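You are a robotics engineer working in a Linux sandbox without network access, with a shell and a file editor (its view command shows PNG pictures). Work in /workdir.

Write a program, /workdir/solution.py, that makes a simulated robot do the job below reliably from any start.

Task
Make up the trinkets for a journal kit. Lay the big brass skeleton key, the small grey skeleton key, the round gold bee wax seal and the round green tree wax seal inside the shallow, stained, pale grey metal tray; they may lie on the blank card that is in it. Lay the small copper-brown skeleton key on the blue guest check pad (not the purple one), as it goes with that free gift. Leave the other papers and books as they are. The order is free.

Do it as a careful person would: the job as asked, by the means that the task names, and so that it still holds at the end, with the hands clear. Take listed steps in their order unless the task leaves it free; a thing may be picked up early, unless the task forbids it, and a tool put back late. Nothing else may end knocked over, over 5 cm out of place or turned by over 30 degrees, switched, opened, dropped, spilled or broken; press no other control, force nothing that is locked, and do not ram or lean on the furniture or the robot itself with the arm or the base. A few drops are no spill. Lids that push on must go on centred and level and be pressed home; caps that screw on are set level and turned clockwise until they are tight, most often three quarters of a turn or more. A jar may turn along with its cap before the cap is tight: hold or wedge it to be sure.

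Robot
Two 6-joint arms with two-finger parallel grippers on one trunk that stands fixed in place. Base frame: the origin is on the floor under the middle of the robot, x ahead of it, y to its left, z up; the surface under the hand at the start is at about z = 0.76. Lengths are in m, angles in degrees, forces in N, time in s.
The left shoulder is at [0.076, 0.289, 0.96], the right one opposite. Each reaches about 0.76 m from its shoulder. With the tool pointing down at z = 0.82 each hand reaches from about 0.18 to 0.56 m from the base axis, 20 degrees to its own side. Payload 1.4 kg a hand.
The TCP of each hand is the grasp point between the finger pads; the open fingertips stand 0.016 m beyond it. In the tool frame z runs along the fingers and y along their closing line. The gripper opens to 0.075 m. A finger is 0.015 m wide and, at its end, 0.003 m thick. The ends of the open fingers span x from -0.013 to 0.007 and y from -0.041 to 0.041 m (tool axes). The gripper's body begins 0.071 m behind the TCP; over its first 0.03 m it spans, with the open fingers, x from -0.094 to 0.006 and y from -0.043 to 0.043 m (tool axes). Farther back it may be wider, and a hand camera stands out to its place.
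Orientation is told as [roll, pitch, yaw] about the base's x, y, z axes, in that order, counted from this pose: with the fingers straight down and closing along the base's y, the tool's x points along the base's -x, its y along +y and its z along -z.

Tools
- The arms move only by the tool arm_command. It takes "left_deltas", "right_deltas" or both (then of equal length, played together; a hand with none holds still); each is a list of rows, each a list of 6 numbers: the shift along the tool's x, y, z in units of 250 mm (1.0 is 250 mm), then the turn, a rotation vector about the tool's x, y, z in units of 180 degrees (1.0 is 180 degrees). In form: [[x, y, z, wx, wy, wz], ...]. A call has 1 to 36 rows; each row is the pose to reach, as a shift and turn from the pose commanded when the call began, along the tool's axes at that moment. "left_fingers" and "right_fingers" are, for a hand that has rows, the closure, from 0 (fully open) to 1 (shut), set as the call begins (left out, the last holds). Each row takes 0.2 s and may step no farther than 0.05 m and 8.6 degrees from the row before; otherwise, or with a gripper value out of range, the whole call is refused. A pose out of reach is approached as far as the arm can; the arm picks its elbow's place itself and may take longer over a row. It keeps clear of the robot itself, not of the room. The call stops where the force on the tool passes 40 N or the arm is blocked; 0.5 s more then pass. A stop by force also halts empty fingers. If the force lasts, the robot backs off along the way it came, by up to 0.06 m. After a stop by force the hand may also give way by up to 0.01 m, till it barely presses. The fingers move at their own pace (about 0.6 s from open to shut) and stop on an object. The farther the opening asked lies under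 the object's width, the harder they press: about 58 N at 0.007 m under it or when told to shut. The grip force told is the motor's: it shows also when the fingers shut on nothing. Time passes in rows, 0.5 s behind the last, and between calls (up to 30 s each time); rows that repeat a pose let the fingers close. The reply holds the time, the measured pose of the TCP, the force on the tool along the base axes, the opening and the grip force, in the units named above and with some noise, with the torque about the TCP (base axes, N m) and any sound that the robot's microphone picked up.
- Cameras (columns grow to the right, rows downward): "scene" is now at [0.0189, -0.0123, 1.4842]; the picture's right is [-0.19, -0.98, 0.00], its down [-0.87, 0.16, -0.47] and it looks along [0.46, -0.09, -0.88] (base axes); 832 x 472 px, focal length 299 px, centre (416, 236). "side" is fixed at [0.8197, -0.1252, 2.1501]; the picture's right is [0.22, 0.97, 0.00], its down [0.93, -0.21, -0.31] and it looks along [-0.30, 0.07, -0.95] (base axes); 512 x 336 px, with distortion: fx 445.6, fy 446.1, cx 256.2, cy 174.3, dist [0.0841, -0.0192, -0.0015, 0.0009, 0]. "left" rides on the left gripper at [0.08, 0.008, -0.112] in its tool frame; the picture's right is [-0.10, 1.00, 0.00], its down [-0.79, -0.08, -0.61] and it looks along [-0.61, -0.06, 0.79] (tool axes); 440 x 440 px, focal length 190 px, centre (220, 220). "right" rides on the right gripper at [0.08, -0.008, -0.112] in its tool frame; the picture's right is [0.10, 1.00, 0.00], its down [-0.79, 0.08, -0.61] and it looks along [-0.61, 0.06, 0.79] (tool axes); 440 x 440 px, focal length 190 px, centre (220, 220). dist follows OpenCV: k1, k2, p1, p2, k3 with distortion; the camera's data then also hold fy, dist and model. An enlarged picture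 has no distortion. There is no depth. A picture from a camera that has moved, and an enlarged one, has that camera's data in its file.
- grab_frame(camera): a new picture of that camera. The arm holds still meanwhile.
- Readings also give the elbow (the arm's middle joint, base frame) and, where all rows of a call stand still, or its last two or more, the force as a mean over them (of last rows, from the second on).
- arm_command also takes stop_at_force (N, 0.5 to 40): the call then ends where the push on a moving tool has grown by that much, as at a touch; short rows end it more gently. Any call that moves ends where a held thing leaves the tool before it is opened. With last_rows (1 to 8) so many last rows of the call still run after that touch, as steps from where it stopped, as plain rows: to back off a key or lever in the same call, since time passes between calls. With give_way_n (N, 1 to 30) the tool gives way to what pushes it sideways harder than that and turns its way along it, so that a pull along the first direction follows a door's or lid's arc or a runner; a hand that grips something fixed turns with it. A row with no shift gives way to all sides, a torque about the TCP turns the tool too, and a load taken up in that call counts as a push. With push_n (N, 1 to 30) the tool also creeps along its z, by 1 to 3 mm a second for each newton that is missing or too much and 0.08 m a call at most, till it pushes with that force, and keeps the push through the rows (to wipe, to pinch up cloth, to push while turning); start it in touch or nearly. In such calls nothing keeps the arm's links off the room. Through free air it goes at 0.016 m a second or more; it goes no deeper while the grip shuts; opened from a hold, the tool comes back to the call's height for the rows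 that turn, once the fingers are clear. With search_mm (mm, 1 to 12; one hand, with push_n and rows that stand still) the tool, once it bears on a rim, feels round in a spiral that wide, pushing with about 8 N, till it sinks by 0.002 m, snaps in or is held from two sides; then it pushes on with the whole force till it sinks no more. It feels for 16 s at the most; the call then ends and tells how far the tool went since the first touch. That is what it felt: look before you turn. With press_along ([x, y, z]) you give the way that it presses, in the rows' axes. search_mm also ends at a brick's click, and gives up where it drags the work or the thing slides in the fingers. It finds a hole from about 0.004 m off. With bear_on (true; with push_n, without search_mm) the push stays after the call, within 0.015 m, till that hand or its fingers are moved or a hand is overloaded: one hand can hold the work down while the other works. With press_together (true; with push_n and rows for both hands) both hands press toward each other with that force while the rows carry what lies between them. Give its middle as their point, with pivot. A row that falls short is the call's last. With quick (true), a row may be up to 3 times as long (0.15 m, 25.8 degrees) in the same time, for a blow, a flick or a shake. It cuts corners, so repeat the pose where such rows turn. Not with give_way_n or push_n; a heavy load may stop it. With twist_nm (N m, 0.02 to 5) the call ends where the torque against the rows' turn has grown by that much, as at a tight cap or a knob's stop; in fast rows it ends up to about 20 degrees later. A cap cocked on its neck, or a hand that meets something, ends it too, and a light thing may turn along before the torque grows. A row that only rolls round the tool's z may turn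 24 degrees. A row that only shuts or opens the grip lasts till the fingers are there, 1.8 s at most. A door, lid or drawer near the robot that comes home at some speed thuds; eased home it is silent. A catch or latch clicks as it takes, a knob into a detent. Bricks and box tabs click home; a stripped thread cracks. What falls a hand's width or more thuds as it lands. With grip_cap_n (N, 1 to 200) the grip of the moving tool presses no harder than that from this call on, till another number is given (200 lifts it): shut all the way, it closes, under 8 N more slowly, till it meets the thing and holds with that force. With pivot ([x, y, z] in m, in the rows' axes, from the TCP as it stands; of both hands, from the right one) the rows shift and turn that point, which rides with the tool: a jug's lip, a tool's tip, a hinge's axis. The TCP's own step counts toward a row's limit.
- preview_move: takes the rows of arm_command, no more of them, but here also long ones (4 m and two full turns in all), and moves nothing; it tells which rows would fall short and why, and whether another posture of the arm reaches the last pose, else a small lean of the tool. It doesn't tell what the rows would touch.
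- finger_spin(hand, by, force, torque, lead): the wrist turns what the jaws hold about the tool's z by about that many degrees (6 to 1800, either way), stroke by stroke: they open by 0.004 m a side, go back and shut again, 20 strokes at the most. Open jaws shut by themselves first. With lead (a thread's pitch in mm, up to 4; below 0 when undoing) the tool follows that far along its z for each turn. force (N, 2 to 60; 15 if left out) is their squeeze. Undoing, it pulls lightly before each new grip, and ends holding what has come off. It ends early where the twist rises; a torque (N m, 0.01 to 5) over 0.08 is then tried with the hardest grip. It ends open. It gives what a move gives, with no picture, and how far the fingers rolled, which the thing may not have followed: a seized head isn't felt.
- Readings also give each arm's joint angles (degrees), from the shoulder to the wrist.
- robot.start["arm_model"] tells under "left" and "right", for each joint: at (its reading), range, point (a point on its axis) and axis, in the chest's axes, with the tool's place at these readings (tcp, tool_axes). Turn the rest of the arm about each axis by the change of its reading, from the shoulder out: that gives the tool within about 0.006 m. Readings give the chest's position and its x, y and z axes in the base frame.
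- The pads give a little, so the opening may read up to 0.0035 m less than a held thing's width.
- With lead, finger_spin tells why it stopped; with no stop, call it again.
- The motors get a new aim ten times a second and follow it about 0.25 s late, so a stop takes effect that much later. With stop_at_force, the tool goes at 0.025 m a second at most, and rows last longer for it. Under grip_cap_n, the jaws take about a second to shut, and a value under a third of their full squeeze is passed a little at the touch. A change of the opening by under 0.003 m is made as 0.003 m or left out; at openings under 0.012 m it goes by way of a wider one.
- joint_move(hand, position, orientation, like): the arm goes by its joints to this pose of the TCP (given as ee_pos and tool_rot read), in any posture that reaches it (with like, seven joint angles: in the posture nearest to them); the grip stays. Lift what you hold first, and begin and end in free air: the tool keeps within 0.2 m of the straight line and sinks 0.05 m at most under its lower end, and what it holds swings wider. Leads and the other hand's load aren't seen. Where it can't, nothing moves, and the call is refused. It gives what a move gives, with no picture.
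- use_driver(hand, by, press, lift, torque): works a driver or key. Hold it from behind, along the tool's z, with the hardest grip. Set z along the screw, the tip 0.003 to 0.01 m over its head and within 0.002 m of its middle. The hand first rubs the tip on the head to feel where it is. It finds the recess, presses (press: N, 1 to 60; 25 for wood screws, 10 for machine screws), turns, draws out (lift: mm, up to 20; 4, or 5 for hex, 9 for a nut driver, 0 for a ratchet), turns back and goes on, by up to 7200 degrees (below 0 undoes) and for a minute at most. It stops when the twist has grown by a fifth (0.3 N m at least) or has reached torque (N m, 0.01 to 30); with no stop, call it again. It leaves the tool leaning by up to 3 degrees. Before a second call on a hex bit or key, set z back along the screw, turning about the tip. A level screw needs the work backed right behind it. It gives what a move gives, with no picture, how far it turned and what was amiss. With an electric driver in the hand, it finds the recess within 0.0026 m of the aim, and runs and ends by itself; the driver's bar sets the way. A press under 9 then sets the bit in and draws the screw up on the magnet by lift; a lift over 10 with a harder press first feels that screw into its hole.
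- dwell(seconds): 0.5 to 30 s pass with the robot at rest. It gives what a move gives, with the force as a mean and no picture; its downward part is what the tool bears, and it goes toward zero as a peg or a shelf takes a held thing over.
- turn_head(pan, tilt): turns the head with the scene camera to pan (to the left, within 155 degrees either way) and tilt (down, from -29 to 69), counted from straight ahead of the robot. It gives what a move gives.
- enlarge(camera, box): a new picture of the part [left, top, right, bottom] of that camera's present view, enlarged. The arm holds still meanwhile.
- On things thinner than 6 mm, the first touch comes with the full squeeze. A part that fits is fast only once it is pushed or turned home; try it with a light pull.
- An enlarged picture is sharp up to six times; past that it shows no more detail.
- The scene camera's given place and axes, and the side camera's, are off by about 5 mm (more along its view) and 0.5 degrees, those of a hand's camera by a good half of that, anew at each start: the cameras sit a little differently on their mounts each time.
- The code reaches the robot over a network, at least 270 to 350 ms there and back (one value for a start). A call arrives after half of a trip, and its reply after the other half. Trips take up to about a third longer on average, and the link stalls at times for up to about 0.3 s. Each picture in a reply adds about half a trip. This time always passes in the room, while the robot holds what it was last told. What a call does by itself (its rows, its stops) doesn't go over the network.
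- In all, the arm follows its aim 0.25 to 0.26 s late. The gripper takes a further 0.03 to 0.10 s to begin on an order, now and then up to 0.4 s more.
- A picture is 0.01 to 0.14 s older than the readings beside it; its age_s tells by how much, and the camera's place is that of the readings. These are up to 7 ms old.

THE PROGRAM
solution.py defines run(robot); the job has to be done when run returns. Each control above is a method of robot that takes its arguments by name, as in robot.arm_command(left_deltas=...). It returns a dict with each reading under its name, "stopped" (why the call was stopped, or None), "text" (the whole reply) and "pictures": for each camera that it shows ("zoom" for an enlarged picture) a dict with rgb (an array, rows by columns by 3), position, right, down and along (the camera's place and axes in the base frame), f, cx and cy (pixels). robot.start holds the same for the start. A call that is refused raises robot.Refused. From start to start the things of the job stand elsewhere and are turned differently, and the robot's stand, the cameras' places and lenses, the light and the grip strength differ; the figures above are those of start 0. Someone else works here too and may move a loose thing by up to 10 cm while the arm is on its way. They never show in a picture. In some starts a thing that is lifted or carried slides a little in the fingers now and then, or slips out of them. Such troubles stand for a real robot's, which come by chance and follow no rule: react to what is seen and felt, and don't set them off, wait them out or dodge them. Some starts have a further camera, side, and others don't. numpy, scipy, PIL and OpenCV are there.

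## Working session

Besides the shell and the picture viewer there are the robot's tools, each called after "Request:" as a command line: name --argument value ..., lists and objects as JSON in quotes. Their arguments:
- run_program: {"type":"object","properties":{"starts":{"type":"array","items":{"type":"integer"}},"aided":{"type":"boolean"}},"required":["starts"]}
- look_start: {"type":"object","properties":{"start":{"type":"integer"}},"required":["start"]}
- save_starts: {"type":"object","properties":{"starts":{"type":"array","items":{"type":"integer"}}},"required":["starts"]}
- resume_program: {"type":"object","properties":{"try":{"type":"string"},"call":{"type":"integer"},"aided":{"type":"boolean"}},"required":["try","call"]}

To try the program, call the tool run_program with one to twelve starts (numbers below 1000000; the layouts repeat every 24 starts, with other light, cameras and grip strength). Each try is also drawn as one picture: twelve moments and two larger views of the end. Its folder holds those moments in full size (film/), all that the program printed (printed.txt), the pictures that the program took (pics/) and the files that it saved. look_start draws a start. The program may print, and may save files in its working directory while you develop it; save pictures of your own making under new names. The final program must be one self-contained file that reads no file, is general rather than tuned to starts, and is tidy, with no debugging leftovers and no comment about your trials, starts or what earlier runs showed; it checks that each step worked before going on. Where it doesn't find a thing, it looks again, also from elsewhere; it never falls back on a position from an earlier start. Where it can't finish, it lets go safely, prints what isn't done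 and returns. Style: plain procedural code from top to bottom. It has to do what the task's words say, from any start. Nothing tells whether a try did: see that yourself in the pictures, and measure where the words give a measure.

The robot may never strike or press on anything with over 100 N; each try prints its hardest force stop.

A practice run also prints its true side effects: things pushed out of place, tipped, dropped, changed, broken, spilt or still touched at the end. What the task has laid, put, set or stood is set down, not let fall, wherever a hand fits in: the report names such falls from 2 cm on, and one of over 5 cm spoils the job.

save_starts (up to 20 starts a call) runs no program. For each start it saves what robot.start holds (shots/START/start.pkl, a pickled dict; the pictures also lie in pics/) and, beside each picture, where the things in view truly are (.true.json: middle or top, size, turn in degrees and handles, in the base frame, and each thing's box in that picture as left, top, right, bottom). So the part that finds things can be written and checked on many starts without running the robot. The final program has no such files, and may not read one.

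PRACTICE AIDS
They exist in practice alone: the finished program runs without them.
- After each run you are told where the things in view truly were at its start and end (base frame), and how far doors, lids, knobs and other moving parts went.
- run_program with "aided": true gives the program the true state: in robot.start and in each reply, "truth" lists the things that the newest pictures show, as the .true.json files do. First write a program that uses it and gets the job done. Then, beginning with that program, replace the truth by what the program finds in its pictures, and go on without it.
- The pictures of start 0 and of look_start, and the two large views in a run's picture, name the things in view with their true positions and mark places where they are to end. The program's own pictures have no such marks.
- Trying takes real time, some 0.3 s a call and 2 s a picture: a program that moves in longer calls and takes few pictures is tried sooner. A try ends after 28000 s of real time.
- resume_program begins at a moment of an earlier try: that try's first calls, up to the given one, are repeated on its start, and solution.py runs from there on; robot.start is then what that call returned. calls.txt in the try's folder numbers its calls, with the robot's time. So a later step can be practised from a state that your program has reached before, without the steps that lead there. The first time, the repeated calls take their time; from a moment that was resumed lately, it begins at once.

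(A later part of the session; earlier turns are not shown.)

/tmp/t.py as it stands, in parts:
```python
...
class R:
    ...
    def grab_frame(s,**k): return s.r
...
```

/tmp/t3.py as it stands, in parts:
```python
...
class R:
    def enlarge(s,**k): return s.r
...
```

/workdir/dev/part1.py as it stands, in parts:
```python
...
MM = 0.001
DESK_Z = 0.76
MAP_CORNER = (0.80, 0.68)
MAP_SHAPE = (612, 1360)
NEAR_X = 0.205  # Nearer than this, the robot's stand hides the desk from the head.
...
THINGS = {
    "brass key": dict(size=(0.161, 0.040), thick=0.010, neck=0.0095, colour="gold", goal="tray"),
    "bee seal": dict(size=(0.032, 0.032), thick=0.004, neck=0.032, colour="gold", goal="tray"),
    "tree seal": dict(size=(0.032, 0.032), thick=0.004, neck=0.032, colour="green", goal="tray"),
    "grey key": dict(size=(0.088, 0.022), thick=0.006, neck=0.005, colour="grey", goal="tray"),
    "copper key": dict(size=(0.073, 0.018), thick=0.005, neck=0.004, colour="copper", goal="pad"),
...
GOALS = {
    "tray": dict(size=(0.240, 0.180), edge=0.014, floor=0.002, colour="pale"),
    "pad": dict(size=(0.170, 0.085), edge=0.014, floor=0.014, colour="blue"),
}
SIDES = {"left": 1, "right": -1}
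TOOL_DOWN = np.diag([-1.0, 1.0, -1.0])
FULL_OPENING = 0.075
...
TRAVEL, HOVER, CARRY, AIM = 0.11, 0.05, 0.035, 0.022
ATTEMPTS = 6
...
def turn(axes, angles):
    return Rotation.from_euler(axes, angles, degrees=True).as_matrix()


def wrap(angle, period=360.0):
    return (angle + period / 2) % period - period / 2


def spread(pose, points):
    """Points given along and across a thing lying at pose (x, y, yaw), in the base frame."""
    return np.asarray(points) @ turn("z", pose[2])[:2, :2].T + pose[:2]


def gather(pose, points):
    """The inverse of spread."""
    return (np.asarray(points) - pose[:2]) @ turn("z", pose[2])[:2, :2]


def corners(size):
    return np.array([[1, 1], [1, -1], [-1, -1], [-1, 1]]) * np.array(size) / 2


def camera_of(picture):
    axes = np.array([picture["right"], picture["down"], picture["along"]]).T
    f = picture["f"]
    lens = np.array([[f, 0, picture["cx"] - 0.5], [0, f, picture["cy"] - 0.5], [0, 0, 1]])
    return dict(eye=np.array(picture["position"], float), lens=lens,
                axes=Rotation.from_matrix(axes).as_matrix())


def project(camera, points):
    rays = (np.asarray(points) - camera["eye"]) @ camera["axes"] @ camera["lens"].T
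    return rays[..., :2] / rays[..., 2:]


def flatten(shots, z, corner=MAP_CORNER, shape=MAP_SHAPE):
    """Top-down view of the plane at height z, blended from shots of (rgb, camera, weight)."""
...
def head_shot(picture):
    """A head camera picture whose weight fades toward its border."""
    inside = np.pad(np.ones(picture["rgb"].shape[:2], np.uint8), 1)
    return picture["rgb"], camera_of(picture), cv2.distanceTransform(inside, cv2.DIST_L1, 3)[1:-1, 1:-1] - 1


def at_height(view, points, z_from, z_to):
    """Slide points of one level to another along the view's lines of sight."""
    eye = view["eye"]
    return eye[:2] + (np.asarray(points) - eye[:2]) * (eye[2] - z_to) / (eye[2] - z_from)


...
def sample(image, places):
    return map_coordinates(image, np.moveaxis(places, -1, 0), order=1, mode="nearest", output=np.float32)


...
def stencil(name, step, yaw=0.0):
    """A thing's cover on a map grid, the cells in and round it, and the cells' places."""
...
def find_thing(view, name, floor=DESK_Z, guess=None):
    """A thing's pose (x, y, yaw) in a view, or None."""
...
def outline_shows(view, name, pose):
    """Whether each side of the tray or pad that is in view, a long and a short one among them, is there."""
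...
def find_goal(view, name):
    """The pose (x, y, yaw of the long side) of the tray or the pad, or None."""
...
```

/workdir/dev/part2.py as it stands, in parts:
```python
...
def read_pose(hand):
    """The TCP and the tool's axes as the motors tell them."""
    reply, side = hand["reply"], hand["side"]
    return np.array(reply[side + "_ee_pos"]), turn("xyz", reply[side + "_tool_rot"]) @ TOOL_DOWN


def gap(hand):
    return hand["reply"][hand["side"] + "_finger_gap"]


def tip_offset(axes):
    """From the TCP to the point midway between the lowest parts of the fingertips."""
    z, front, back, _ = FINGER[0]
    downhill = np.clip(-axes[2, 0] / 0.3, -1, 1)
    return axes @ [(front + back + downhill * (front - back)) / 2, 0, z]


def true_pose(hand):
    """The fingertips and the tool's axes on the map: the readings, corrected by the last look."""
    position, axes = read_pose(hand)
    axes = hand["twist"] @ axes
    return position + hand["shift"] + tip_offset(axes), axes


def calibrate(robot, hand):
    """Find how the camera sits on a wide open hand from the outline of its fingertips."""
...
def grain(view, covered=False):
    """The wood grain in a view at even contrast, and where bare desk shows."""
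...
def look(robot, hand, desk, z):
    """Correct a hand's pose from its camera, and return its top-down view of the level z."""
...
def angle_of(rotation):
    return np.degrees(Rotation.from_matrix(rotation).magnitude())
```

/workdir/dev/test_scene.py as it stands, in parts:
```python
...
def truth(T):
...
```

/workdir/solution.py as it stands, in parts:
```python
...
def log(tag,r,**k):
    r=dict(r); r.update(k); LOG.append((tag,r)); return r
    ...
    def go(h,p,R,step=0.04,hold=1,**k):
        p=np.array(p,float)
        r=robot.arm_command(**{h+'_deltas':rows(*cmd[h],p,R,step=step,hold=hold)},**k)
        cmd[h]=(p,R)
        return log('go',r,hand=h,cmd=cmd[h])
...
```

```bash
cd /workdir/dev; cat > part3.py <<'E'


# ---------------------------------------------------------------- moving a hand

def tool_axes(yaw, pitch=0.0, roll=0.0):
    return turn("yxz", [pitch, roll, yaw]) @ TOOL_DOWN


def bearing(hand, points):
    offset = np.asarray(points)[..., :2] - hand["shoulder"][:2]
    return np.degrees(np.arctan2(offset[..., 1], offset[..., 0]))


def wrist_turn(hand, points, axes):
    """How far the tool is turned from the line that runs out to it from the shoulder."""
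    return wrap(np.degrees(np.arctan2(-axes[0, 1], axes[1, 1])) - bearing(hand, points))


def in_reach(hand, tips, axes):
    """Whether the arm's lengths and the wrist's range allow these fingertip poses, with a margin."""
    wrist = tips + axes @ [-0.044, 0.0, -0.182]
    outward = np.radians(bearing(hand, wrist))
    lean = np.arctan2(axes[0, 2] * np.cos(outward) + axes[1, 2] * np.sin(outward), -axes[2, 2])
    x, y, z = np.moveaxis(wrist - hand["shoulder"], -1, 0)
    span = np.hypot(np.hypot(x, y) - 0.02 - 0.071 * np.sin(lean), z + 0.071 * np.cos(lean))
    return (span < 0.497) & (np.abs(wrist_turn(hand, wrist, axes)) < 104)


def rows_to(hand, tips, axes, step=0.04):
    """Rows that take a hand straight to a pose on the map, and the tool's axes that they end on."""
    here, now = read_pose(hand)
    there = tips - tip_offset(axes) - hand["shift"]
    start = hand["aim"]
    end = start @ now.T @ hand["twist"].T @ axes
    swing = (bearing(hand, there) + wrist_turn(hand, there, end)
             - bearing(hand, here) - wrist_turn(hand, here, start))
    lean = Rotation.from_matrix(turn("z", -swing) @ end @ start.T)
    count = max(np.linalg.norm(there - here) / step, (abs(swing) + np.degrees(lean.magnitude())) / 8)
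    rows = []
    for share in np.linspace(0, 1, min(int(count) + 2, 36))[1:]:
        change = turn("z", share * swing) @ (lean ** share).as_matrix()
        spin = Rotation.from_matrix(start.T @ change @ start).as_rotvec(degrees=True)
        rows.append(np.append(share * (there - here) @ start / 0.25, spin / 180).tolist())
    return rows, end


def command(robot, hand, rows, opening=None, **options):
    """Play rows on one hand; whether they ran to their end."""
    side = hand["side"]
    if opening is not None:
        options[side + "_fingers"] = float(np.clip(1 - opening / FULL_OPENING, 0, 1))
    hand["reply"] = robot.arm_command(**{side + "_deltas": rows}, **options)
    if angle_of(hand["aim"] @ read_pose(hand)[1].T) > 4:
        note("  aim reset", angle_of(hand["aim"] @ read_pose(hand)[1].T))  # DEV
        hand["aim"] = read_pose(hand)[1]
    if hand["reply"]["stopped"]: note("  STOPPED", hand["reply"]["stopped"])  # DEV
    return not hand["reply"]["stopped"]


def set_fingers(robot, hand, opening):
    return command(robot, hand, [[0.0] * 6], opening)


def move(robot, hand, tips, axes, step=0.04, **options):
    rows, hand["aim"] = rows_to(hand, np.asarray(tips), axes, step)
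    return command(robot, hand, rows + rows[-1:], **options)


def can_move(robot, hand, tips, axes):
    """Ask the robot whether a straight move would get there."""
    rows, _ = rows_to(hand, tips, axes)
    text = robot.preview_move(**{hand["side"] + "_deltas": rows})["text"]
    if "every row is in reach" not in text: note("  preview", tips * 1000, text[:150])  # DEV
    return "every row is in reach" in text


def rise(robot, hand, z):
    """Take the fingertips straight up to a height; the arm trails, so it may take a second go."""
    place, axes = true_pose(hand)
    for _ in range(3):
        if true_pose(hand)[0][2] > z - 0.004:
            break
        if not move(robot, hand, [*place[:2], z + 0.003], axes, step=0.015):
            return False
    return True


def touch_down(robot, hand, place, floor):
    """Lower the fingertips at a place until they bear lightly on something."""
    tips, axes = true_pose(hand)
    depth = tips[2] - floor + 0.003
    for _ in range(7):
        before = true_pose(hand)[0]
        free = move(robot, hand, [*place, before[2] - depth], axes, step=0.005, stop_at_force=10)
        after = true_pose(hand)[0]
        note("  down", round(depth * 1000, 1), "fell", round((before - after)[2] * 1000, 1), "at", (after - [*place, floor]) * 1000, "F", np.array(hand["reply"][hand["side"] + "_force"]))  # DEV
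        if PROBE and _ < 4:  # DEV
            place = after[:2]; depth = 0.003; continue  # DEV
        if not free or before[2] - after[2] < depth - 0.003:
            break
        depth, place = 0.005, after[:2]


def stand_by(robot, hand, **options):
    """Hold a hand over the middle of its half of the desk."""
    return move(robot, hand, [0.32, 0.3 * SIDES[hand["side"]], DESK_Z + 0.15], tool_axes(0), **options)


def park(robot, hand):
    """Take an empty hand out of the head camera's view."""
    way = SIDES[hand["side"]]
    rise(robot, hand, DESK_Z + HOVER)
    stand_by(robot, hand, opening=FULL_OPENING)
    if "mount" not in hand:
        calibrate(robot, hand)
    move(robot, hand, [0.14, 0.55 * way, DESK_Z + 0.22], tool_axes(60 * way))


# ---------------------------------------------------------------- surveying the desk

def inside(desk, goal, points):
    """Which points lie within the outline of the tray or the pad."""
    if goal not in desk["poses"]:
        return np.zeros(np.shape(points)[:-1], bool)
    return (np.abs(gather(desk["poses"][goal], points)) < np.array(GOALS[goal]["size"]) / 2).all(-1)


def floor_under(desk, pose):
    return DESK_Z + max(GOALS[goal]["floor"] * inside(desk, goal, pose[:2]) for goal in GOALS)


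def footprint(name, step=0.003):
    """Points that cover a thing, along and across it."""
    cover, _, grid = stencil(name, step)
    return grid[cover > 0.2]


def is_done(desk, name):
    return name in desk["poses"] and inside(desk, THINGS[name]["goal"],
                                            spread(desk["poses"][name], footprint(name))).all()


def head_shots(robot, pan, tilt, rows, columns):
    """Enlarged pictures of the desk, tile by tile."""
    robot.turn_head(pan=pan, tilt=tilt)
    whole = robot.grab_frame(camera="scene")["pictures"]["scene"]
    height, width = whole["rgb"].shape[:2]
    xs, ys = np.linspace(0.22, 0.70, rows + 1), np.linspace(-0.57, 0.57, columns + 1)
    shots = []
    for near, far in zip(xs - 0.05, xs[1:] + 0.05):
        for right, left in zip(ys - 0.05, ys[1:] + 0.05):
            ends = project(camera_of(whole), [[x, y, DESK_Z] for x in (near, far) for y in (right, left)])
            box = np.clip([ends.min(0), ends.max(0)], 0, [width, height]).astype(int).ravel().tolist()
            shots.append(head_shot(robot.enlarge(camera="scene", box=box)["pictures"]["zoom"]))
    return shots


def identify(desk, view, guesses):
    """Add to the known poses whatever is still missing and shows in a view."""
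    poses = desk["poses"]
    for name in [*GOALS, *THINGS]:
        if name in poses:
            continue
        pose = find_goal(view, name) if name in GOALS else find_thing(view, name, guess=guesses.get(name))
        if pose is not None and name in THINGS:
            floor = floor_under(desk, pose)
            pose[:2] = at_height(view, pose[:2], DESK_Z, floor)
        if pose is not None:
            poses[name] = pose
    return len(poses) == len(GOALS) + len(THINGS)


def survey(robot, hands, desk):
    """Map the desk and find everything on it afresh; the hands have to be parked."""
    guesses, desk["poses"] = desk["poses"], {}
    for head in ((0, 60, 1, 2), (12, 52, 2, 3)):
        view = flatten(head_shots(robot, *head), DESK_Z)
        complete = identify(desk, view, guesses)
        points = MAP_CORNER - np.moveaxis(np.indices(MAP_SHAPE), 0, -1) * MM
        desk["grain"], desk["bare"] = grain(view, inside(desk, "tray", points) | inside(desk, "pad", points))
        note("survey", "missing", [n for n in [*GOALS, *THINGS] if n not in desk["poses"]], "done", [n[:4] for n in THINGS if is_done(desk, n)])  # DEV
        if complete:
            return
    for hand in hands.values():
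        stand_by(robot, hand)
        for x, y in ((0.30, 0.40), (0.45, 0.36), (0.45, 0.14), (0.30, 0.08)):
            tips = np.array([x, y * SIDES[hand["side"]], DESK_Z + TRAVEL])
            if not complete and move(robot, hand, tips, tool_axes(bearing(hand, tips))):
                complete = identify(desk, look(robot, hand, desk, DESK_Z), {})
        park(robot, hand)
        if complete:
            return


# ---------------------------------------------------------------- planning

def clearance_map(desk, moved):
    """For each point of the map, its distance from the rim, the pad's edge and the other things."""
    free = np.ones(MAP_SHAPE, np.uint8)
    for name, pose in desk["poses"].items():
        if name in GOALS:
            ends = corners(GOALS[name]["size"])
            points = np.linspace(ends, np.roll(ends, 1, axis=0), 240).reshape(-1, 2)
        else:
            points = footprint(name, 0.002)
        cells = np.clip((MAP_CORNER - spread(pose, points)) / MM + 0.5, 0, np.array(MAP_SHAPE) - 1)
        if name != moved:
            free[tuple(np.int32(cells).T)] = 0
    return cv2.distanceTransform(free, cv2.DIST_L2, 5) * MM


def finger_prints(grasp, opening):
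    """Points under both open fingers, along and across the thing that they stand round."""
    points = [[x, way * (opening / 2 + y)] for x in (-0.006, 0.002, 0.010, 0.016) for y in (0, 0.005)
              for way in (1, -1)]
    return spread(np.array([grasp["along"], 0.0, grasp["yaw"]]), points)


def hand_pose(pose, grasp, z, roll=0.0):
    """The fingertips and the tool's axes for a grasp on a thing at a pose."""
    place = spread(pose, [grasp["along"], 0.0])
    return np.append(place, z), tool_axes(pose[2] + grasp["yaw"], grasp["pitch"], roll)


def release_opening(name):
    return THINGS[name]["neck"] + 0.013


def spots(hand, desk, name, grasp, clearance):
    """Where a hand can lay a thing that it holds so: (pose, roll), the roomiest first."""
    goal = THINGS[name]["goal"]
    half = np.array(GOALS[goal]["size"]) / 2
    middles = spread(desk["poses"][goal], np.mgrid[-half[0]:half[0]:0.006, -half[1]:half[1]:0.006].reshape(2, -1).T)
    body = footprint(name, THINGS[name]["size"][0] / 20)
    shape = np.vstack([body, finger_prints(grasp, release_opening(name))])
    source = desk["poses"][name]
    found = []
    for swing in range(-180, 180, 10):
        origin = np.array([0.0, 0.0, source[2] + swing])
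        points = middles[:, None] + spread(origin, shape)
        room = sample(clearance, (MAP_CORNER - points) / MM).min(1)
        fits = (room > 0.005) & inside(desk, goal, points).all(1) & (points[:, :len(body), 0].min(1) > NEAR_X + 0.02)
        cost = 20 * np.linalg.norm(middles - source[:2], axis=1) - np.minimum(room, 0.025) / MM + 0.02 * abs(swing)
        for roll in (0, 8, -8, 16, -16, 24, -24):
            tips, axes = hand_pose(origin, grasp, DESK_Z + HOVER, roll)
            good = fits & in_reach(hand, tips + np.insert(middles, 2, 0.0, axis=1), axes)
            if good.any():
                best = np.where(good, cost, np.inf).argmin()
                found.append((cost[best] + 0.5 * abs(roll), np.append(middles[best], origin[2]), roll))
    return [spot[1:] for spot in sorted(found, key=lambda spot: spot[0])]


def grasps(hand, desk, name, clearance, failures):
    """The ways in which a hand can pinch a thing, the safest first; failures shuffle them."""
    pose, thing = desk["poses"][name], THINGS[name]
    alongs = [0.0] if "seal" in name else np.array([-0.02, -0.12, 0.08, -0.22, 0.18]) * thing["size"][0]
    chance = np.random.default_rng(failures)
    found = []
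    for yaw in range(0, 360, 15 if "seal" in name else 180):
        for along in alongs:
            for pitch in (0, 8, -8, 16, -16, 24, -24):
                for slack in (0.022, 0.013):
                    grasp = dict(yaw=yaw, along=along, pitch=pitch, opening=thing["neck"] + slack)
                    tips, axes = hand_pose(pose, grasp, DESK_Z + HOVER)
                    if not in_reach(hand, tips, axes):
                        continue
                    prints = spread(pose, finger_prints(grasp, grasp["opening"]))
                    room = sample(clearance, (MAP_CORNER - prints) / MM).min()
                    cost = (3 * max(0.010 - room, 0) + 0.6 * abs(along - alongs[0]) - slack) / MM
                    cost += 0.6 * abs(pitch) + 0.03 * abs(wrist_turn(hand, tips, axes))
                    found.append((cost + chance.uniform(0, 4 * failures), grasp))
    return [grasp for _, grasp in sorted(found, key=lambda entry: entry[0])]


def choose_grasp(robot, hand, desk, name, failures):
    """The safest grasp that the arm can get to and can then lay the thing down from, or None."""
    pose, clearance = desk["poses"][name], clearance_map(desk, name)
    tried = set()
    for grasp in grasps(hand, desk, name, clearance, failures):
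        if (grasp["yaw"], grasp["pitch"]) in tried or len(tried) > 30:
            continue
        tried.add((grasp["yaw"], grasp["pitch"]))
        if can_move(robot, hand, *hand_pose(pose, grasp, DESK_Z)) and spots(hand, desk, name, grasp, clearance):
            note(" grasp", {k: round(float(v), 3) for k, v in grasp.items()})  # DEV
            return grasp
    return None


# ---------------------------------------------------------------- picking up and laying down

def holds(hand, name):
    neck = THINGS[name]["neck"]
    return max(neck - 0.006, 0.0005) < gap(hand) < neck + 0.005


def misalignment(hand, tips, axes):
    """How far a hand is from a pose: sideways, and in its turn."""
    now_tips, now_axes = true_pose(hand)
    return np.linalg.norm((now_tips - tips)[:2]), angle_of(now_axes @ axes.T)


def line_up(robot, hand, desk, name, grasp, floor, height):
    """Bring the open fingers right over a thing by sight; False if it isn't about where it was."""
    for last in [False] * 5 + [True]:
        pose = desk["poses"][name]
        if not move(robot, hand, *hand_pose(pose, grasp, floor + height), opening=grasp["opening"]):
            return False
        found = find_thing(look(robot, hand, desk, floor + THINGS[name]["thick"] / 2), name, floor, pose)
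        if found is None:
            note("  not seen")  # DEV
            return False
        desk["poses"][name] = found
        if np.linalg.norm((found - pose)[:2]) > 0.02 or abs(wrap(found[2] - pose[2])) > 10:
            note("  moved", (found - pose) * [1000, 1000, 1])  # DEV
            return False
        shift, angle = misalignment(hand, *hand_pose(found, grasp, floor))
        note("  off", round(shift * 1000, 1), round(angle, 1), "h", round((true_pose(hand)[0][2] - floor) * 1000, 1))  # DEV
        if height == AIM and (shift < 0.003 and angle < 1.5 or last and shift < 0.006):
            return True
        height = AIM
    return False


def pick_up(robot, hand, desk, name, grasp):
    """Pinch a thing off what it lies on and lift it; whether the hand then holds it."""
    pose = desk["poses"][name]
    floor = floor_under(desk, pose)
    tips, axes = hand_pose(pose, grasp, DESK_Z + HOVER + 0.025)
    if not move(robot, hand, tips, axes) or not line_up(robot, hand, desk, name, grasp, floor, HOVER):
        return False
    touch_down(robot, hand, hand_pose(desk["poses"][name], grasp, floor)[0][:2], floor)
    if PROBE:  # DEV
        v = look(robot, hand, desk, floor + THINGS[name]["thick"] / 2); f = find_thing(v, name, floor, desk["poses"][name])  # DEV
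        note("  at contact", (true_pose(hand)[0] - hand_pose(desk["poses"][name] if f is None else f, grasp, floor)[0]) * 1000, f is not None)  # DEV
    set_fingers(robot, hand, 0.0)
    note("  shut", gap(hand), hand["reply"][hand["side"] + "_finger_force"])  # DEV
    if holds(hand, name) and rise(robot, hand, max(floor + AIM, DESK_Z + CARRY)) and holds(hand, name):
        note("  lifted", gap(hand), true_pose(hand)[0] * 1000)  # DEV
        return True
    let_go(robot, hand, name, floor)
    return False


def let_go(robot, hand, name, floor, place=None):
    """Set what a hand holds down, right below it unless a place is given, and open the fingers."""
    if holds(hand, name):
        touch_down(robot, hand, true_pose(hand)[0][:2] if place is None else place, floor)
    set_fingers(robot, hand, max(release_opening(name), gap(hand) + 0.013))


def lay_down(robot, hand, desk, name, grasp):
    """Carry a held thing to its goal and lay it there; if that fails, lay it back where it was."""
    goal, source = THINGS[name]["goal"], desk["poses"][name]
    floor = DESK_Z + GOALS[goal]["floor"]
    height = true_pose(hand)[0][2]
    for pose, roll in spots(hand, desk, name, grasp, clearance_map(desk, name))[:20]:
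        tips, axes = hand_pose(pose, grasp, height, roll)
        if not can_move(robot, hand, tips, axes):
            continue
        note(" spot", gather(desk["poses"][goal], pose[:2]) * 1000, round(wrap(pose[2] - desk["poses"][goal][2])), "roll", roll, "swing", round(pose[2] - source[2]))  # DEV
        if not move(robot, hand, tips, axes, step=0.025):
            break
        if not outline_shows(look(robot, hand, desk, DESK_Z + GOALS[goal]["edge"]), goal, desk["poses"][goal]):
            note("  goal not there")  # DEV
            break
        note("  off", (true_pose(hand)[0] - tips) * 1000, round(misalignment(hand, tips, axes)[1], 1), gap(hand))  # DEV
        if not move(robot, hand, [*tips[:2], max(floor + 0.015, DESK_Z + AIM)], axes, step=0.01):
            break
        let_go(robot, hand, name, floor, tips[:2])
        desk["poses"][name] = pose
        return
    if holds(hand, name) and rise(robot, hand, height):
        move(robot, hand, *hand_pose(source, grasp, height), step=0.025)
    let_go(robot, hand, name, floor_under(desk, true_pose(hand)[0]))


def transfer(robot, hands, desk, name, failures):
    """One attempt to take a thing to its goal, with the nearer hand that can do it."""
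    if name not in desk["poses"] or THINGS[name]["goal"] not in desk["poses"]:
        return
    for hand in sorted(hands.values(), key=lambda hand: -SIDES[hand["side"]] * desk["poses"][name][1]):
        grasp = stand_by(robot, hand) and choose_grasp(robot, hand, desk, name, failures)
        if grasp and pick_up(robot, hand, desk, name, grasp):
            lay_down(robot, hand, desk, name, grasp)
        park(robot, hand)
        if grasp:
            return


def run(robot):
    hands = {}
    for side in SIDES:
        shoulder = np.add(robot.start["chest position"], [*robot.start["arm_model"][side]["point"][0][:2], 0])
        hands[side] = dict(side=side, reply=robot.start, shoulder=shoulder, twist=np.eye(3), shift=np.zeros(3))
        hands[side]["aim"] = read_pose(hands[side])[1]
    desk = dict(poses={})
    attempts = dict.fromkeys(THINGS, 0)
    for hand in hands.values():
        park(robot, hand)
    while True:
        survey(robot, hands, desk)
        undone = [name for name in THINGS if not is_done(desk, name)]
        name = min(undone, key=lambda name: attempts[name] // 3, default=None)
        if name is None or attempts[name] >= ATTEMPTS:
            break
        note("==", name, attempts[name], desk["poses"].get(name, np.zeros(3)) * [1000, 1000, 1])  # DEV
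        transfer(robot, hands, desk, name, attempts[name])
        attempts[name] += 1
    for name in undone:
        print(f"Not done: the {name} was not seen lying {'in' if THINGS[name]['goal'] == 'tray' else 'on'} the {THINGS[name]['goal']}.")
    if not undone:
        print("Done: both seals and two keys lie in the tray, and the copper key lies on the blue pad.")
E
cat > devtail.py <<'E'


import pickle, traceback, time
np.set_printoptions(precision=1, suppress=True, linewidth=200)
NOTES = []
LOG = []
def note(*a):
    NOTES.append(f"[{len(LOG)}] " + " ".join(str(x) for x in a))
class Spy:
    def __init__(s, r):
        s.r = r; s.start = r.start; s.Refused = r.Refused; LOG.append(("start", {}, dict(r.start)))
    def __getattr__(s, n):
        def f(**k):
            out = getattr(s.r, n)(**k); LOG.append((n, k, dict(out))); return out
        return f
_run = run
def run(robot):
    t = time.process_time()
    try:
        _run(Spy(robot))
    except Exception:
        note(traceback.format_exc()); print(traceback.format_exc()[-600:])
    print("calls", len(LOG), "cpu", round(time.process_time() - t), "attempts", sum(" == " in n for n in NOTES))
    open("notes.txt", "w").write("\n".join(NOTES) + "\n")
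    pickle.dump(LOG, open("log.pkl", "wb"))
E
cat > build.sh <<'E'
#!/bin/bash
# build.sh dev [extra python lines] | final
cd /workdir/dev
if [ "$1" = final ]; then cat part1.py part2.py part3.py | grep -v '# DEV$' > ../solution.py
else (cat part1.py part2.py part3.py devtail.py; echo "PROBE = False"; echo "$2") > ../solution.py; fi
python -c "import ast;ast.parse(open('/workdir/solution.py').read())"; wc -l ../solution.py
E
chmod +x build.sh; ./build.sh dev "PROBE=True; ATTEMPTS=2"
cat > /tmp/t5.py <<'E'
import sys,pickle,time,glob
sys.path.insert(0,'/workdir/dev')
from test_scene import truth
exec(open('/workdir/solution.py').read())
for s in range(12):
    st=pickle.load(open(f'/workdir/shots/{s}/start.pkl','rb'))
    f=glob.glob(f'/workdir/runs/00[35]_start{s}/log.pkl')[0]; T=truth(pickle.load(open(f,'rb'))[0][2-1]['truth'])
    desk=dict(poses=T); out=[];t=time.time()
    for n in THINGS:
        side='left' if T[n][1]>0 else 'right'
        hand=dict(side=side,shoulder=np.add(st["chest position"], [*st["arm_model"][side]["point"][0][:2], 0]))
        c=clearance_map(desk,n); g=grasps(hand,desk,n,c,0)[0]; sp=spots(hand,desk,n,g,c)
        p,r=sp[0]; room=sample(c,(MAP_CORNER-spread(p,footprint(n)))/MM).min()
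        out.append(f"{n[:3]} p{g['pitch']} o{g['opening']*1000:.0f} r{r} sw{p[2]-T[n][2]:.0f} c{room*1000:.0f}"); T[n]=p
    print(s,hand['shoulder']*1000,' | '.join(out),round(time.time()-t,1))
E
python /tmp/t5.py
```

```text
906 ../solution.py
0 [  60.  -300.2  959.9] bra p0 o32 r0 sw-10 c25 | bee p0 o54 r0 sw0 c27 | tre p0 o54 r0 sw-30 c23 | gre p0 o27 r0 sw150 c29 | cop p0 o26 r24 sw-20 c23 5.3
1 [  59.8 -300.   959.9] bra p0 o32 r0 sw-30 c25 | bee p0 o54 r0 sw0 c30 | tre p0 o54 r0 sw0 c26 | gre p0 o27 r0 sw-30 c12 | cop p0 o26 r8 sw-100 c25 5.7
2 [  60.1 -300.1  960. ] bra p0 o32 r0 sw-10 c24 | bee p0 o54 r0 sw0 c27 | tre p0 o54 r0 sw0 c32 | gre p0 o27 r0 sw150 c24 | cop p0 o26 r-8 sw70 c18 4.6
3 [  60.  -299.8  959.8] bra p0 o32 r0 sw-50 c24 | bee p0 o54 r0 sw0 c26 | tre p0 o54 r0 sw0 c39 | gre p0 o27 r0 sw-70 c14 | cop p0 o26 r-16 sw80 c21 5.2
4 [  60. -300.  960.] bra p0 o32 r0 sw0 c26 | bee p0 o54 r0 sw0 c38 | tre p0 o54 r0 sw0 c28 | gre p0 o27 r0 sw50 c21 | cop p0 o26 r8 sw20 c24 5.1
5 [  59.9 -299.9  959.8] bra p0 o32 r0 sw-10 c26 | bee p0 o54 r0 sw0 c31 | tre p0 o54 r-8 sw40 c28 | gre p0 o27 r0 sw-40 c21 | cop p0 o26 r24 sw-90 c25 5.0
6 [  59.9 -299.9  960. ] bra p0 o32 r0 sw50 c23 | bee p0 o54 r0 sw0 c40 | tre p0 o54 r0 sw0 c26 | gre p0 o27 r0 sw-30 c27 | cop p0 o26 r24 sw-10 c25 5.1
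7 [  60.  -300.1  960. ] bra p0 o32 r0 sw0 c26 | bee p0 o54 r0 sw-40 c25 | tre p0 o54 r0 sw0 c37 | gre p0 o27 r0 sw40 c28 | cop p0 o26 r24 sw10 c27 5.9
8 [  60.  -299.8  960. ] bra p0 o32 r0 sw0 c25 | bee p0 o54 r0 sw30 c28 | tre p0 o54 r0 sw0 c26 | gre p0 o27 r0 sw-10 c26 | cop p0 o26 r-8 sw30 c16 5.7
9 [  60.1 -299.9  960. ] bra p0 o32 r0 sw-40 c26 | bee p0 o54 r0 sw20 c32 | tre p0 o54 r0 sw0 c39 | gre p0 o27 r0 sw80 c29 | cop p0 o26 r8 sw10 c25 5.3
10 [  60.1 -300.2  959.9] bra p0 o32 r0 sw0 c27 | bee p0 o54 r0 sw70 c26 | tre p0 o54 r0 sw20 c32 | gre p0 o27 r0 sw0 c22 | cop p0 o26 r24 sw-70 c24 5.6
11 [  59.9 -299.8  960.1] bra p0 o32 r0 sw30 c25 | bee p0 o54 r0 sw0 c35 | tre p0 o54 r0 sw-110 c26 | gre p0 o27 r0 sw150 c20 | cop p0 o26 r24 sw-50 c24 5.7
```

Request:
run_program --starts '[0]' --aided true

```text
start 0: the program ran to its end; ended at 383 s after 225 calls; force stops 1, the hardest at 40 N; side effects: none; picture: runs/006_start0/film.png
truly, at the start (base frame, m): brass skeleton key middle [0.461, 0.235, 0.765], turned 64.0 degrees; dyeing tray top [0.345, -0.075, 0.762], turned -101.0 degrees; bee wax seal middle [0.329, 0.142, 0.762], turned -9.0 degrees; tree wax seal middle [0.241, 0.215, 0.762], turned 167.0 degrees; small skeleton key middle [0.455, -0.312, 0.763], turned -77.0 degrees; small skeleton key middle [0.297, -0.335, 0.762], turned -36.0 degrees; guest check pad middle [0.63, -0.297, 0.771], turned -126.0 degrees; dyeing tray middle [0.345, -0.075, 0.767], turned -101.0 degrees; blank dyeing card middle [0.345, -0.075, 0.762], turned -98.0 degrees; sleigh envelope middle [0.604, -0.074, 0.765], turned -113.0 degrees; top check of the blue pad middle [0.625, -0.294, 0.774], turned to -0.0 degrees (shut 0.0, open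 170.0); manila tag card middle [0.624, 0.066, 0.767], turned -80.0 degrees; top check of the purple pad middle [0.633, -0.293, 0.767], turned to -0.0 degrees (shut 0.0, open 170.0); grey receipt card middle [0.624, 0.013, 0.768], turned -92.0 degrees; guest check pad middle [0.638, -0.295, 0.764], turned -115.0 degrees; black album cover middle [0.576, -0.431, 0.771], turned to -0.0 degrees (shut 0.0, open 178.0)
truly, at the end (base frame, m): brass skeleton key middle [0.367, -0.058, 0.768], turned 54.0 degrees; dyeing tray top [0.345, -0.075, 0.762], turned -101.0 degrees; bee wax seal middle [0.313, 0.0, 0.764], turned -9.0 degrees; tree wax seal middle [0.308, -0.054, 0.764], turned 138.0 degrees; small skeleton key middle [0.385, -0.129, 0.765], turned 73.0 degrees; small skeleton key middle [0.619, -0.286, 0.776], turned -53.0 degrees; guest check pad middle [0.628, -0.297, 0.771], turned -126.0 degrees
truly, parts that move: top check of the blue pad turns from 0 (shut) to 170 (open) degrees: -0 at the start, -0 to -0 on the way, -0 at the end; top check of the purple pad turns from 0 (shut) to 170 (open) degrees: -0 at the start, -0 to -0 on the way, -0 at the end; black album cover turns from 0 (shut) to 178 (open) degrees: -0 at the start, -0 to -0 on the way, -0 at the end; red diamond book cover turns from 0 (shut) to 178 (open) degrees: -0 at the start, -0 to -0 on the way, -0 at the end
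Done: both seals and two keys lie in the tray, and the copper key lies on the blue pad.
calls 226 cpu 63 attempts 7
```

```bash
cd /workdir; cat runs/006_start0/notes.txt | cut -c1-170
```

```text
[3] cal left [-1.8  2.   1.1] 0.85
[6] cal right [ 1.2  2.  -2.4] 0.76
[11] survey missing [] done []
[11] == brass key 0 [464.6 234.4  64.2]
[13]  grasp {'yaw': 0.0, 'along': -0.003, 'pitch': 0.0, 'opening': 0.032}
[16]   look 0 (192, 200, 0.0) [1.  0.7 1.8] [5.7 4.6 1.4]
[16]   off 9.5 1.9 h 53.8
[18]   look 0 (138, 159, 0.0) [1.1 0.8 1.9] [5.8 4.8 1. ]
[18]   off 1.2 1.0 h 20.0
[19]   down 23.0 fell 19.0 at [1.5 0.2 1. ] F [0.3 0.6 3. ]
[20]   down 3.0 fell 0.2 at [0.  0.  0.8] F [-2.2  1.   5. ]
[21]   down 3.0 fell 0.1 at [0.1 0.5 0.7] F [-2.  -0.7  5.3]
[22]   down 3.0 fell 0.2 at [-0.1 -0.5  0.5] F [-3.6  1.1  6.5]
[23]   down 3.0 fell 0.2 at [-0.1 -0.1  0.3] F [-4.   2.2  7.3]
[24]   down 5.0 fell 0.3 at [ 0.1  0.2 -0. ] F [-2.4  2.1  9.6]
[25]   look 0 (104, 107, 0.0) [1.1 0.6 1.7] [5.5 4.7 2.4]
[25]   at contact [1.4 0.1 1.4] True
[26]   shut 0.0074 58.4
[28]   lifted 0.0074 [464.3 231.2 797.1]
[29]  spot [ 18. -18.] -24 roll 0 swing -10
[31]   look 0 (84, 90, 0.0) [ 2.2 -0.6  1.5] [ 6.7  7.2 -3.5]
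[31]   off [6.4 4.4 5.9] 2.4 0.0072
[33]   down 24.3 fell 19.7 at [ 0.7 -1.5  1.6] F [ 1.9 -0.9  3. ]
[34]   down 3.0 fell 0.2 at [ 0.  -0.   1.4] F [ 1.4 -0.2  3.3]
[35]   down 3.0 fell 0.3 at [-0.2 -0.1  1.1] F [-1.5  2.9  4.9]
[36]   down 3.0 fell 0.0 at [0.  0.  1.1] F [-3.3  3.7  5.6]
[37]   down 3.0 fell 0.5 at [ 0.4 -0.9  0.6] F [-3.2  5.3  6.4]
[38]   down 5.0 fell 0.2 at [ 0.1 -0.1  0.4] F [1.  1.1 8.5]
[47] survey missing [] done ['bras']
[47] == bee seal 0 [332.4 143.6   0. ]
[49]  grasp {'yaw': 330.0, 'along': 0.0, 'pitch': 0.0, 'opening': 0.054}
[52]   look 0 (191, 197, 0.0) [ 1.7 -0.6  1.5] [4.4 3.9 0.8]
[52]   off 6.7 1.1 h 56.3
[54]   look 0 (140, 144, 0.0) [ 1.7 -0.6  1.4] [4.8 3.9 1.1]
[54]   off 0.6 0.5 h 22.1
[55]   down 25.1 fell 21.0 at [ 0.8 -0.5  1.1] F [-1.7 -0.3  3.9]
[56]   down 3.0 fell 0.2 at [0.  0.  0.9] F [-1.8  0.   5.8]
[57]   down 3.0 fell 0.2 at [0.  0.1 0.7] F [-2.9 -0.4  8.3]
[58]   down 3.0 fell 0.1 at [ 0.1 -0.2  0.6] F [-3.6  0.6  9.4]
[59]   down 3.0 fell -0.0 at [ 0.2 -0.   0.6] F [-4.2  0.8 11.9]
[60]   look 0 (99, 104, 0.0) [ 1.8 -0.5  1.4] [4.6 4.3 1.9]
[60]   at contact [ 0.4 -0.1  1.4] True
[61]   shut 0.0304 57.9
[63]   lifted 0.0304 [337.1 143.8 798.4]
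[64]  spot [66. 48.] -79 roll 0 swing 0
[66]   look 0 (90, 95, 0.0) [ 1.9 -1.   1.6] [ 6.6  7.  -2.1]
[66]   off [5.3 2.1 2.5] 1.6 0.0304
[68]   down 22.9 fell 18.7 at [ 1.9 -2.2  1.2] F [-0.2  0.6  2.2]
[69]   down 3.0 fell 0.1 at [ 0.  -0.1  1.1] F [0.3 2.1 3.4]
[70]   down 3.0 fell 0.2 at [ 0.  -0.1  1. ] F [-2.7  4.2  4.1]
[71]   down 3.0 fell 0.1 at [ 0.  -0.1  0.9] F [-1.   2.5  5.2]
[72]   down 3.0 fell 0.2 at [ 0.2 -0.3  0.7] F [0.3 0.4 7.4]
[73]   down 5.0 fell 0.3 at [0.  0.1 0.4] F [-0.1  0.8  8.6]
[82] survey missing [] done ['bras', 'bee ']
[82] == tree seal 0 [245.1 216.3   0. ]
[84]  grasp {'yaw': 330.0, 'along': 0.0, 'pitch': 0.0, 'opening': 0.054}
[87]   look 0 (117, 118, 0.0) [ 1.5 -0.7  1.7] [5.4 4.7 0.6]
[87]   off 4.0 0.8 h 54.7
[89]   look 0 (63, 72, 0.0) [ 1.6 -0.9  1.4] [5.6 4.5 0.6]
[89]   moved [ 54.8 -42.9   0. ]
[96] survey missing [] done ['bras', 'bee ']
[96] == tree seal 1 [300.4 173.    0. ]
[98]  grasp {'yaw': 330.0, 'along': 0.0, 'pitch': 0.0, 'opening': 0.054}
[101]   look 0 (161, 168, 0.0) [ 1.5 -0.6  1.7] [5.2 5.1 1. ]
[101]   off 0.5 0.5 h 50.5
[103]   look 0 (128, 131, 0.0) [ 1.7 -0.5  1.7] [5.5 5.3 1.4]
[103]   off 2.1 0.3 h 22.9
[104]   down 25.9 fell 21.8 at [-1.1 -1.3  1.1] F [-0.4  1.1  6. ]
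[105]   down 3.0 fell 0.3 at [ 0.1 -0.1  0.8] F [-1.4  1.5  8. ]
[106]   down 3.0 fell 0.1 at [0.  0.1 0.7] F [ 0.2  0.3 10.3]
[107]   down 3.0 fell 0.4 at [0.3 0.7 0.3] F [-2.6  1.  13. ]
[108]   down 3.0 fell 0.1 at [0.  0.  0.2] F [-3.7  1.1 16.3]
[109]   down 5.0 fell 0.3 at [ 0.2  0.1 -0.1] F [-2.5 -0.8 19.6]
[110]   look 0 (94, 97, 0.0) [ 2.  -0.5  1.4] [5.4 4.7 2.8]
[110]   at contact [-0.4 -0.7  1.3] True
[111]   shut 0.0302 58.3
[113]   lifted 0.0302 [297.9 173.1 797. ]
[114]  spot [12. 42.] -109 roll 0 swing -30
[116]   look 0 (22, 25, 0.0) [ 2.  -1.5  1.8] [ 6.7  6.9 -3.5]
[116]   off [ 4.4 -0.2  0.1] 1.8 0.0302
[118]   down 24.3 fell 20.0 at [ 1.3 -2.3  1.3] F [-0.4  2.6  2.5]
[119]   down 3.0 fell 0.3 at [-0.1 -0.1  1. ] F [-3.2  6.   3.8]
[120]   down 3.0 fell 0.1 at [ 0.1 -0.1  0.9] F [-0.3  2.1  4.2]
[121]   down 3.0 fell 0.3 at [-0.1 -0.2  0.6] F [-4.1  5.   6.1]
[122]   down 3.0 fell 0.1 at [0.2 0.1 0.5] F [-2.9  4.   5.7]
[123]   down 5.0 fell 0.3 at [-0.1 -0.2  0.2] F [-0.8  1.7  7.9]
[132] survey missing [] done ['bras', 'bee ', 'tree']
[132] == grey key 0 [ 457.7 -309.8  283.2]
[134]  grasp {'yaw': 0.0, 'along': -0.002, 'pitch': 0.0, 'opening': 0.027}
[137]   look 0 (194, 209, 0.0) [1.8 2.1 1. ] [3.  3.  2.2]
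[137]   off 5.6 2.8 h 55.9
[139]   look 0 (139, 144, 0.0) [1.8 2.2 0.8] [2.8 1.5 1.7]
[139]   off 0.7 0.7 h 19.5
[140]   down 22.5 fell 18.2 at [ 0.6 -0.5  1.3] F [-0.6  0.1  3.4]
[141]   down 3.0 fell 0.3 at [ 0.  -0.2  1. ] F [-2.  -0.4  5.2]
[142]   down 3.0 fell 0.2 at [0.1 0.3 0.8] F [-1.7 -0.6  5.7]
[143]   down 3.0 fell 0.2 at [-0.1  0.2  0.6] F [-5.5  0.2  7. ]
[144]   down 3.0 fell 0.3 at [ 0.1 -0.3  0.3] F [-4.5  0.1  9.2]
[145]   down 5.0 fell 0.3 at [ 0.1 -0.2  0. ] F [-1.9 -1.1 10.9]
[146]   look 0 (107, 113, 0.0) [1.8 2.  0.8] [2.8 1.5 3.6]
[146]   at contact [ 0.8 -0.8  1.9] False
[147]   shut 0.0032 57.8
[149]   lifted 0.0032 [ 465.2 -308.5  800. ]
[150]  spot [-48. -48.] -6 roll 0 swing 150
[152]   look 0 (84, 102, 0.0) [-0.9  3.1  0.7] [ 7.  -5.9 -0.8]
[152]   off [ 5.9 -8.  -1.6] 3.2 0.0032
[154]   down 23.9 fell 15.3 at [3.1 3.2 5.6] F [ 0.4 -0.6  2. ]
[155]   down 3.0 fell 3.6 at [-1.9 -1.1  2. ] F [-3.1 -2.3  2. ]
[156]   down 3.0 fell 0.2 at [0.1 0.2 1.8] F [-2.3 -2.8  2.9]
[157]   down 3.0 fell 0.3 at [ 0.  -0.   1.5] F [-2.5 -3.1  4.6]
[158]   down 3.0 fell 0.3 at [-0.1  0.1  1.2] F [-3.6 -4.2  5.7]
[159]   down 5.0 fell 0.5 at [0.  0.  0.7] F [-3.9 -3.6  8.3]
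[168] survey missing [] done ['bras', 'bee ', 'tree', 'grey']
[168] == copper key 0 [ 298.3 -333.5  324.8]
[170]  grasp {'yaw': 0.0, 'along': -0.001, 'pitch': 0.0, 'opening': 0.026}
[173]   look 0 (139, 155, 0.0) [2.1 2.  1.1] [4.6 5.2 2.3]
[173]   off 11.5 3.0 h 53.3
[175]   look 0 (116, 121, 0.0) [2.2 2.2 1.1] [5.  5.2 2.3]
[175]   off 2.3 0.7 h 21.5
[176]   down 24.5 fell 20.5 at [ 1.6 -0.4  1. ] F [-1.2  1.3  6.7]
[177]   down 3.0 fell 0.3 at [0.  0.  0.7] F [-1.5  1.5 11.2]
[178]   down 3.0 fell 0.3 at [ 0.1 -0.1  0.5] F [-3.5  1.7 13.6]
[179]   down 3.0 fell 0.1 at [0.1 0.1 0.3] F [ 2.   0.9 15.7]
[180]   down 3.0 fell 0.3 at [-0.1 -0.2  0. ] F [ 0.2  1.4 19.3]
[181]   down 5.0 fell 0.5 at [-0.1  0.1 -0.4] F [-1.9  1.  24.3]
[182]   look 0 (95, 100, 0.0) [2.1 1.9 1. ] [5.1 5.7 4.1]
[182]   at contact [1.9 0.  1.3] True
[183]   STOPPED stopped in row 1 (right hand): the force on the tool passed its limit at 40 N (the readings are from after the stop); the commanded pose is now the measur
[183]   shut 0.0202 0.2
[191] survey missing [] done ['bras', 'bee ', 'tree', 'grey']
[191] == copper key 1 [ 298.4 -333.5  325.3]
[193]  grasp {'yaw': 0.0, 'along': -0.001, 'pitch': 0.0, 'opening': 0.026}
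[196]   look 0 (150, 155, 0.0) [2.  2.  1.1] [4.7 5.2 2.2]
[196]   off 2.0 0.7 h 47.4
[198]   look 0 (117, 126, 0.0) [2.1 2.1 0.8] [5.  3.9 2.4]
[198]   off 1.9 0.6 h 22.0
[199]   down 25.0 fell 20.6 at [ 1.4 -0.5  1.4] F [ 0. -1.  5.]
[200]   down 3.0 fell 0.3 at [-0.1 -0.2  1.1] F [-1.5 -0.5  8.4]
[201]   down 3.0 fell 0.5 at [ 0.  -0.1  0.6] F [-2.  -0.5 11.7]
[202]   down 3.0 fell 0.3 at [0.  0.  0.3] F [-4.1 -0.6 15. ]
[203]   down 3.0 fell 0.2 at [0.1 0.1 0.1] F [-3.4 -1.8 17.7]
[204]   down 5.0 fell 0.3 at [ 0.2  0.2 -0.2] F [-2.3 -2.4 21.9]
[205]   look 0 (97, 102, 0.0) [2.1 1.9 0.9] [4.8 3.9 4.1]
[205]   at contact [ 1.5 -0.4  1.5] True
[206]   shut 0.0023 57.6
[208]   lifted 0.0023 [ 299.  -331.   797.6]
[209]  spot [17.  -0.5] 162 roll 24 swing -20
[211]   look 0 (48, 65, 0.0) [-0.6  2.7 -0. ] [ 2.9 -1.  -1.4]
[211]   off [  0.  -14.1   2. ] 3.9 0.0023
[213]   down 18.9 fell 11.8 at [2.2 0.4 4.1] F [ 2.4 -0.8  2.6]
[214]   STOPPED stopped in row 2 (right hand): the force on the tool changed by as much as was asked; the commanded pose now lies on the row's line, as far along as the t
[214]   down 3.0 fell -0.8 at [0.4 0.2 4.9] F [ 0.9 -0.5  0.4]
[215]   STOPPED stopped in row 2 (right hand): the force on the tool changed by as much as was asked; the commanded pose now lies on the row's line, as far along as the t
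[215]   down 3.0 fell -0.9 at [ 0.7 -0.7  5.8] F [ 2.7 -0.4  1.1]
[216]   STOPPED stopped in row 2 (right hand): the force on the tool changed by as much as was asked; the commanded pose now lies on the row's line, as far along as the t
[216]   down 3.0 fell 0.4 at [-0.8  0.2  5.3] F [ 0.8 -0.2 -0.5]
[217]   STOPPED stopped in row 2 (right hand): the force on the tool changed by as much as was asked; the commanded pose now lies on the row's line, as far along as the t
[217]   down 3.0 fell -1.2 at [ 0.2 -1.3  6.5] F [ 2.2 -0.2  0.4]
[226] survey missing [] done ['bras', 'bee ', 'tree', 'grey', 'copp']
```

View /workdir/runs/006_start0/film.png

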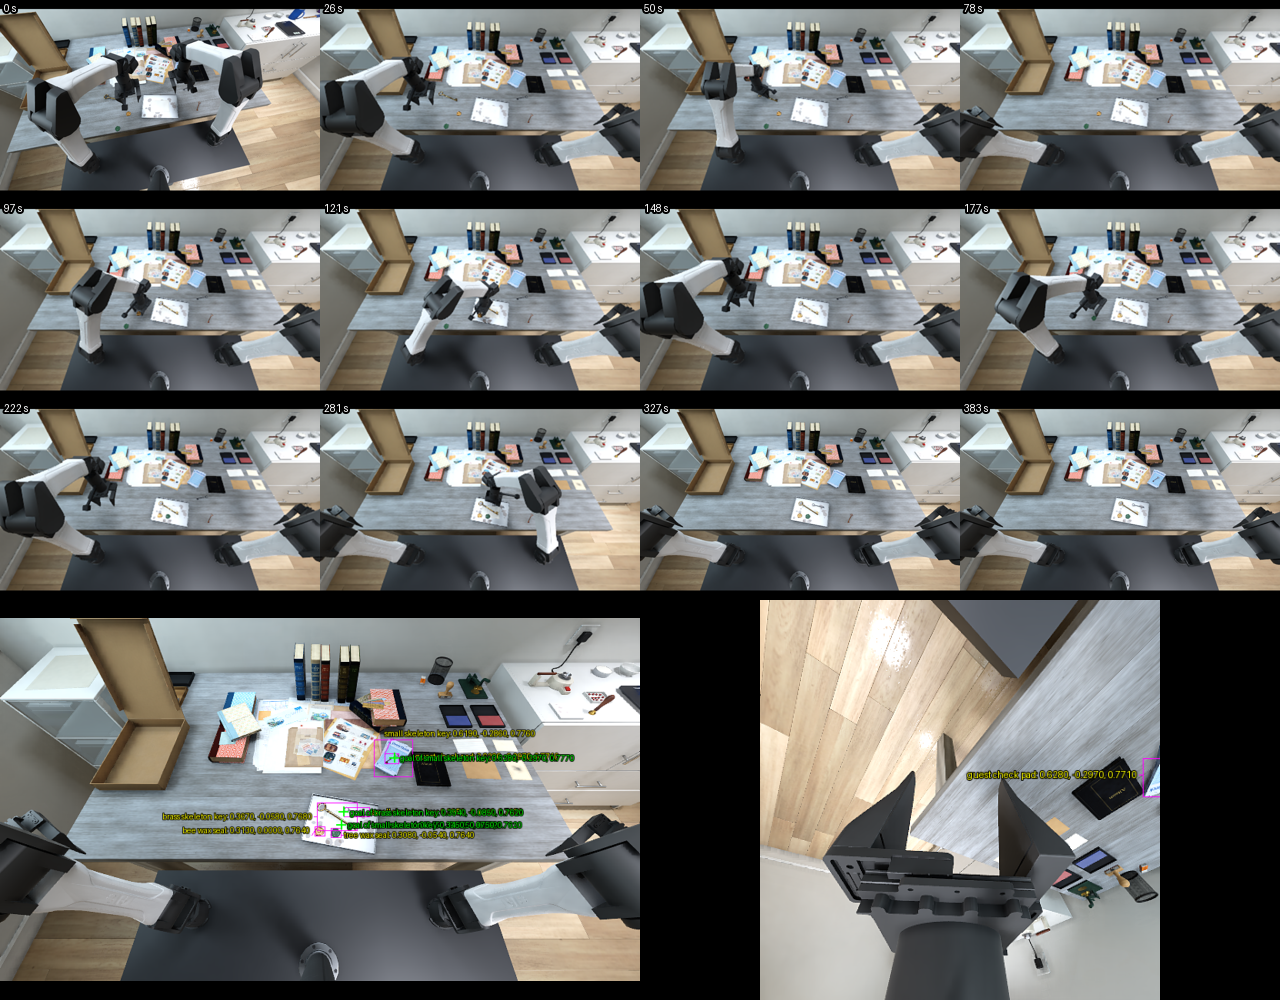

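```bash
cd /workdir; cat > dev/show.py <<'E'
import sys,pickle,numpy as np,cv2
# show.py run idx idx ...  -> /tmp/a.png (idx as in notes: number of calls so far)
L=pickle.load(open(f'/workdir/runs/{sys.argv[1]}/log.pkl','rb'));ims=[]
for i in sys.argv[2:]:
    i=int(i)-1
    while not L[i][2].get('pictures'): i-=1
    im=list(L[i][2]['pictures'].values())[0]['rgb'][...,::-1]
    ims.append(cv2.resize(im,(im.shape[1]*440//im.shape[0],440),interpolation=cv2.INTER_AREA))
cv2.imwrite('/tmp/a.png',np.hstack(ims))
E
python dev/show.py 006_start0 116 146 211 226
```

```text
(no output)
```

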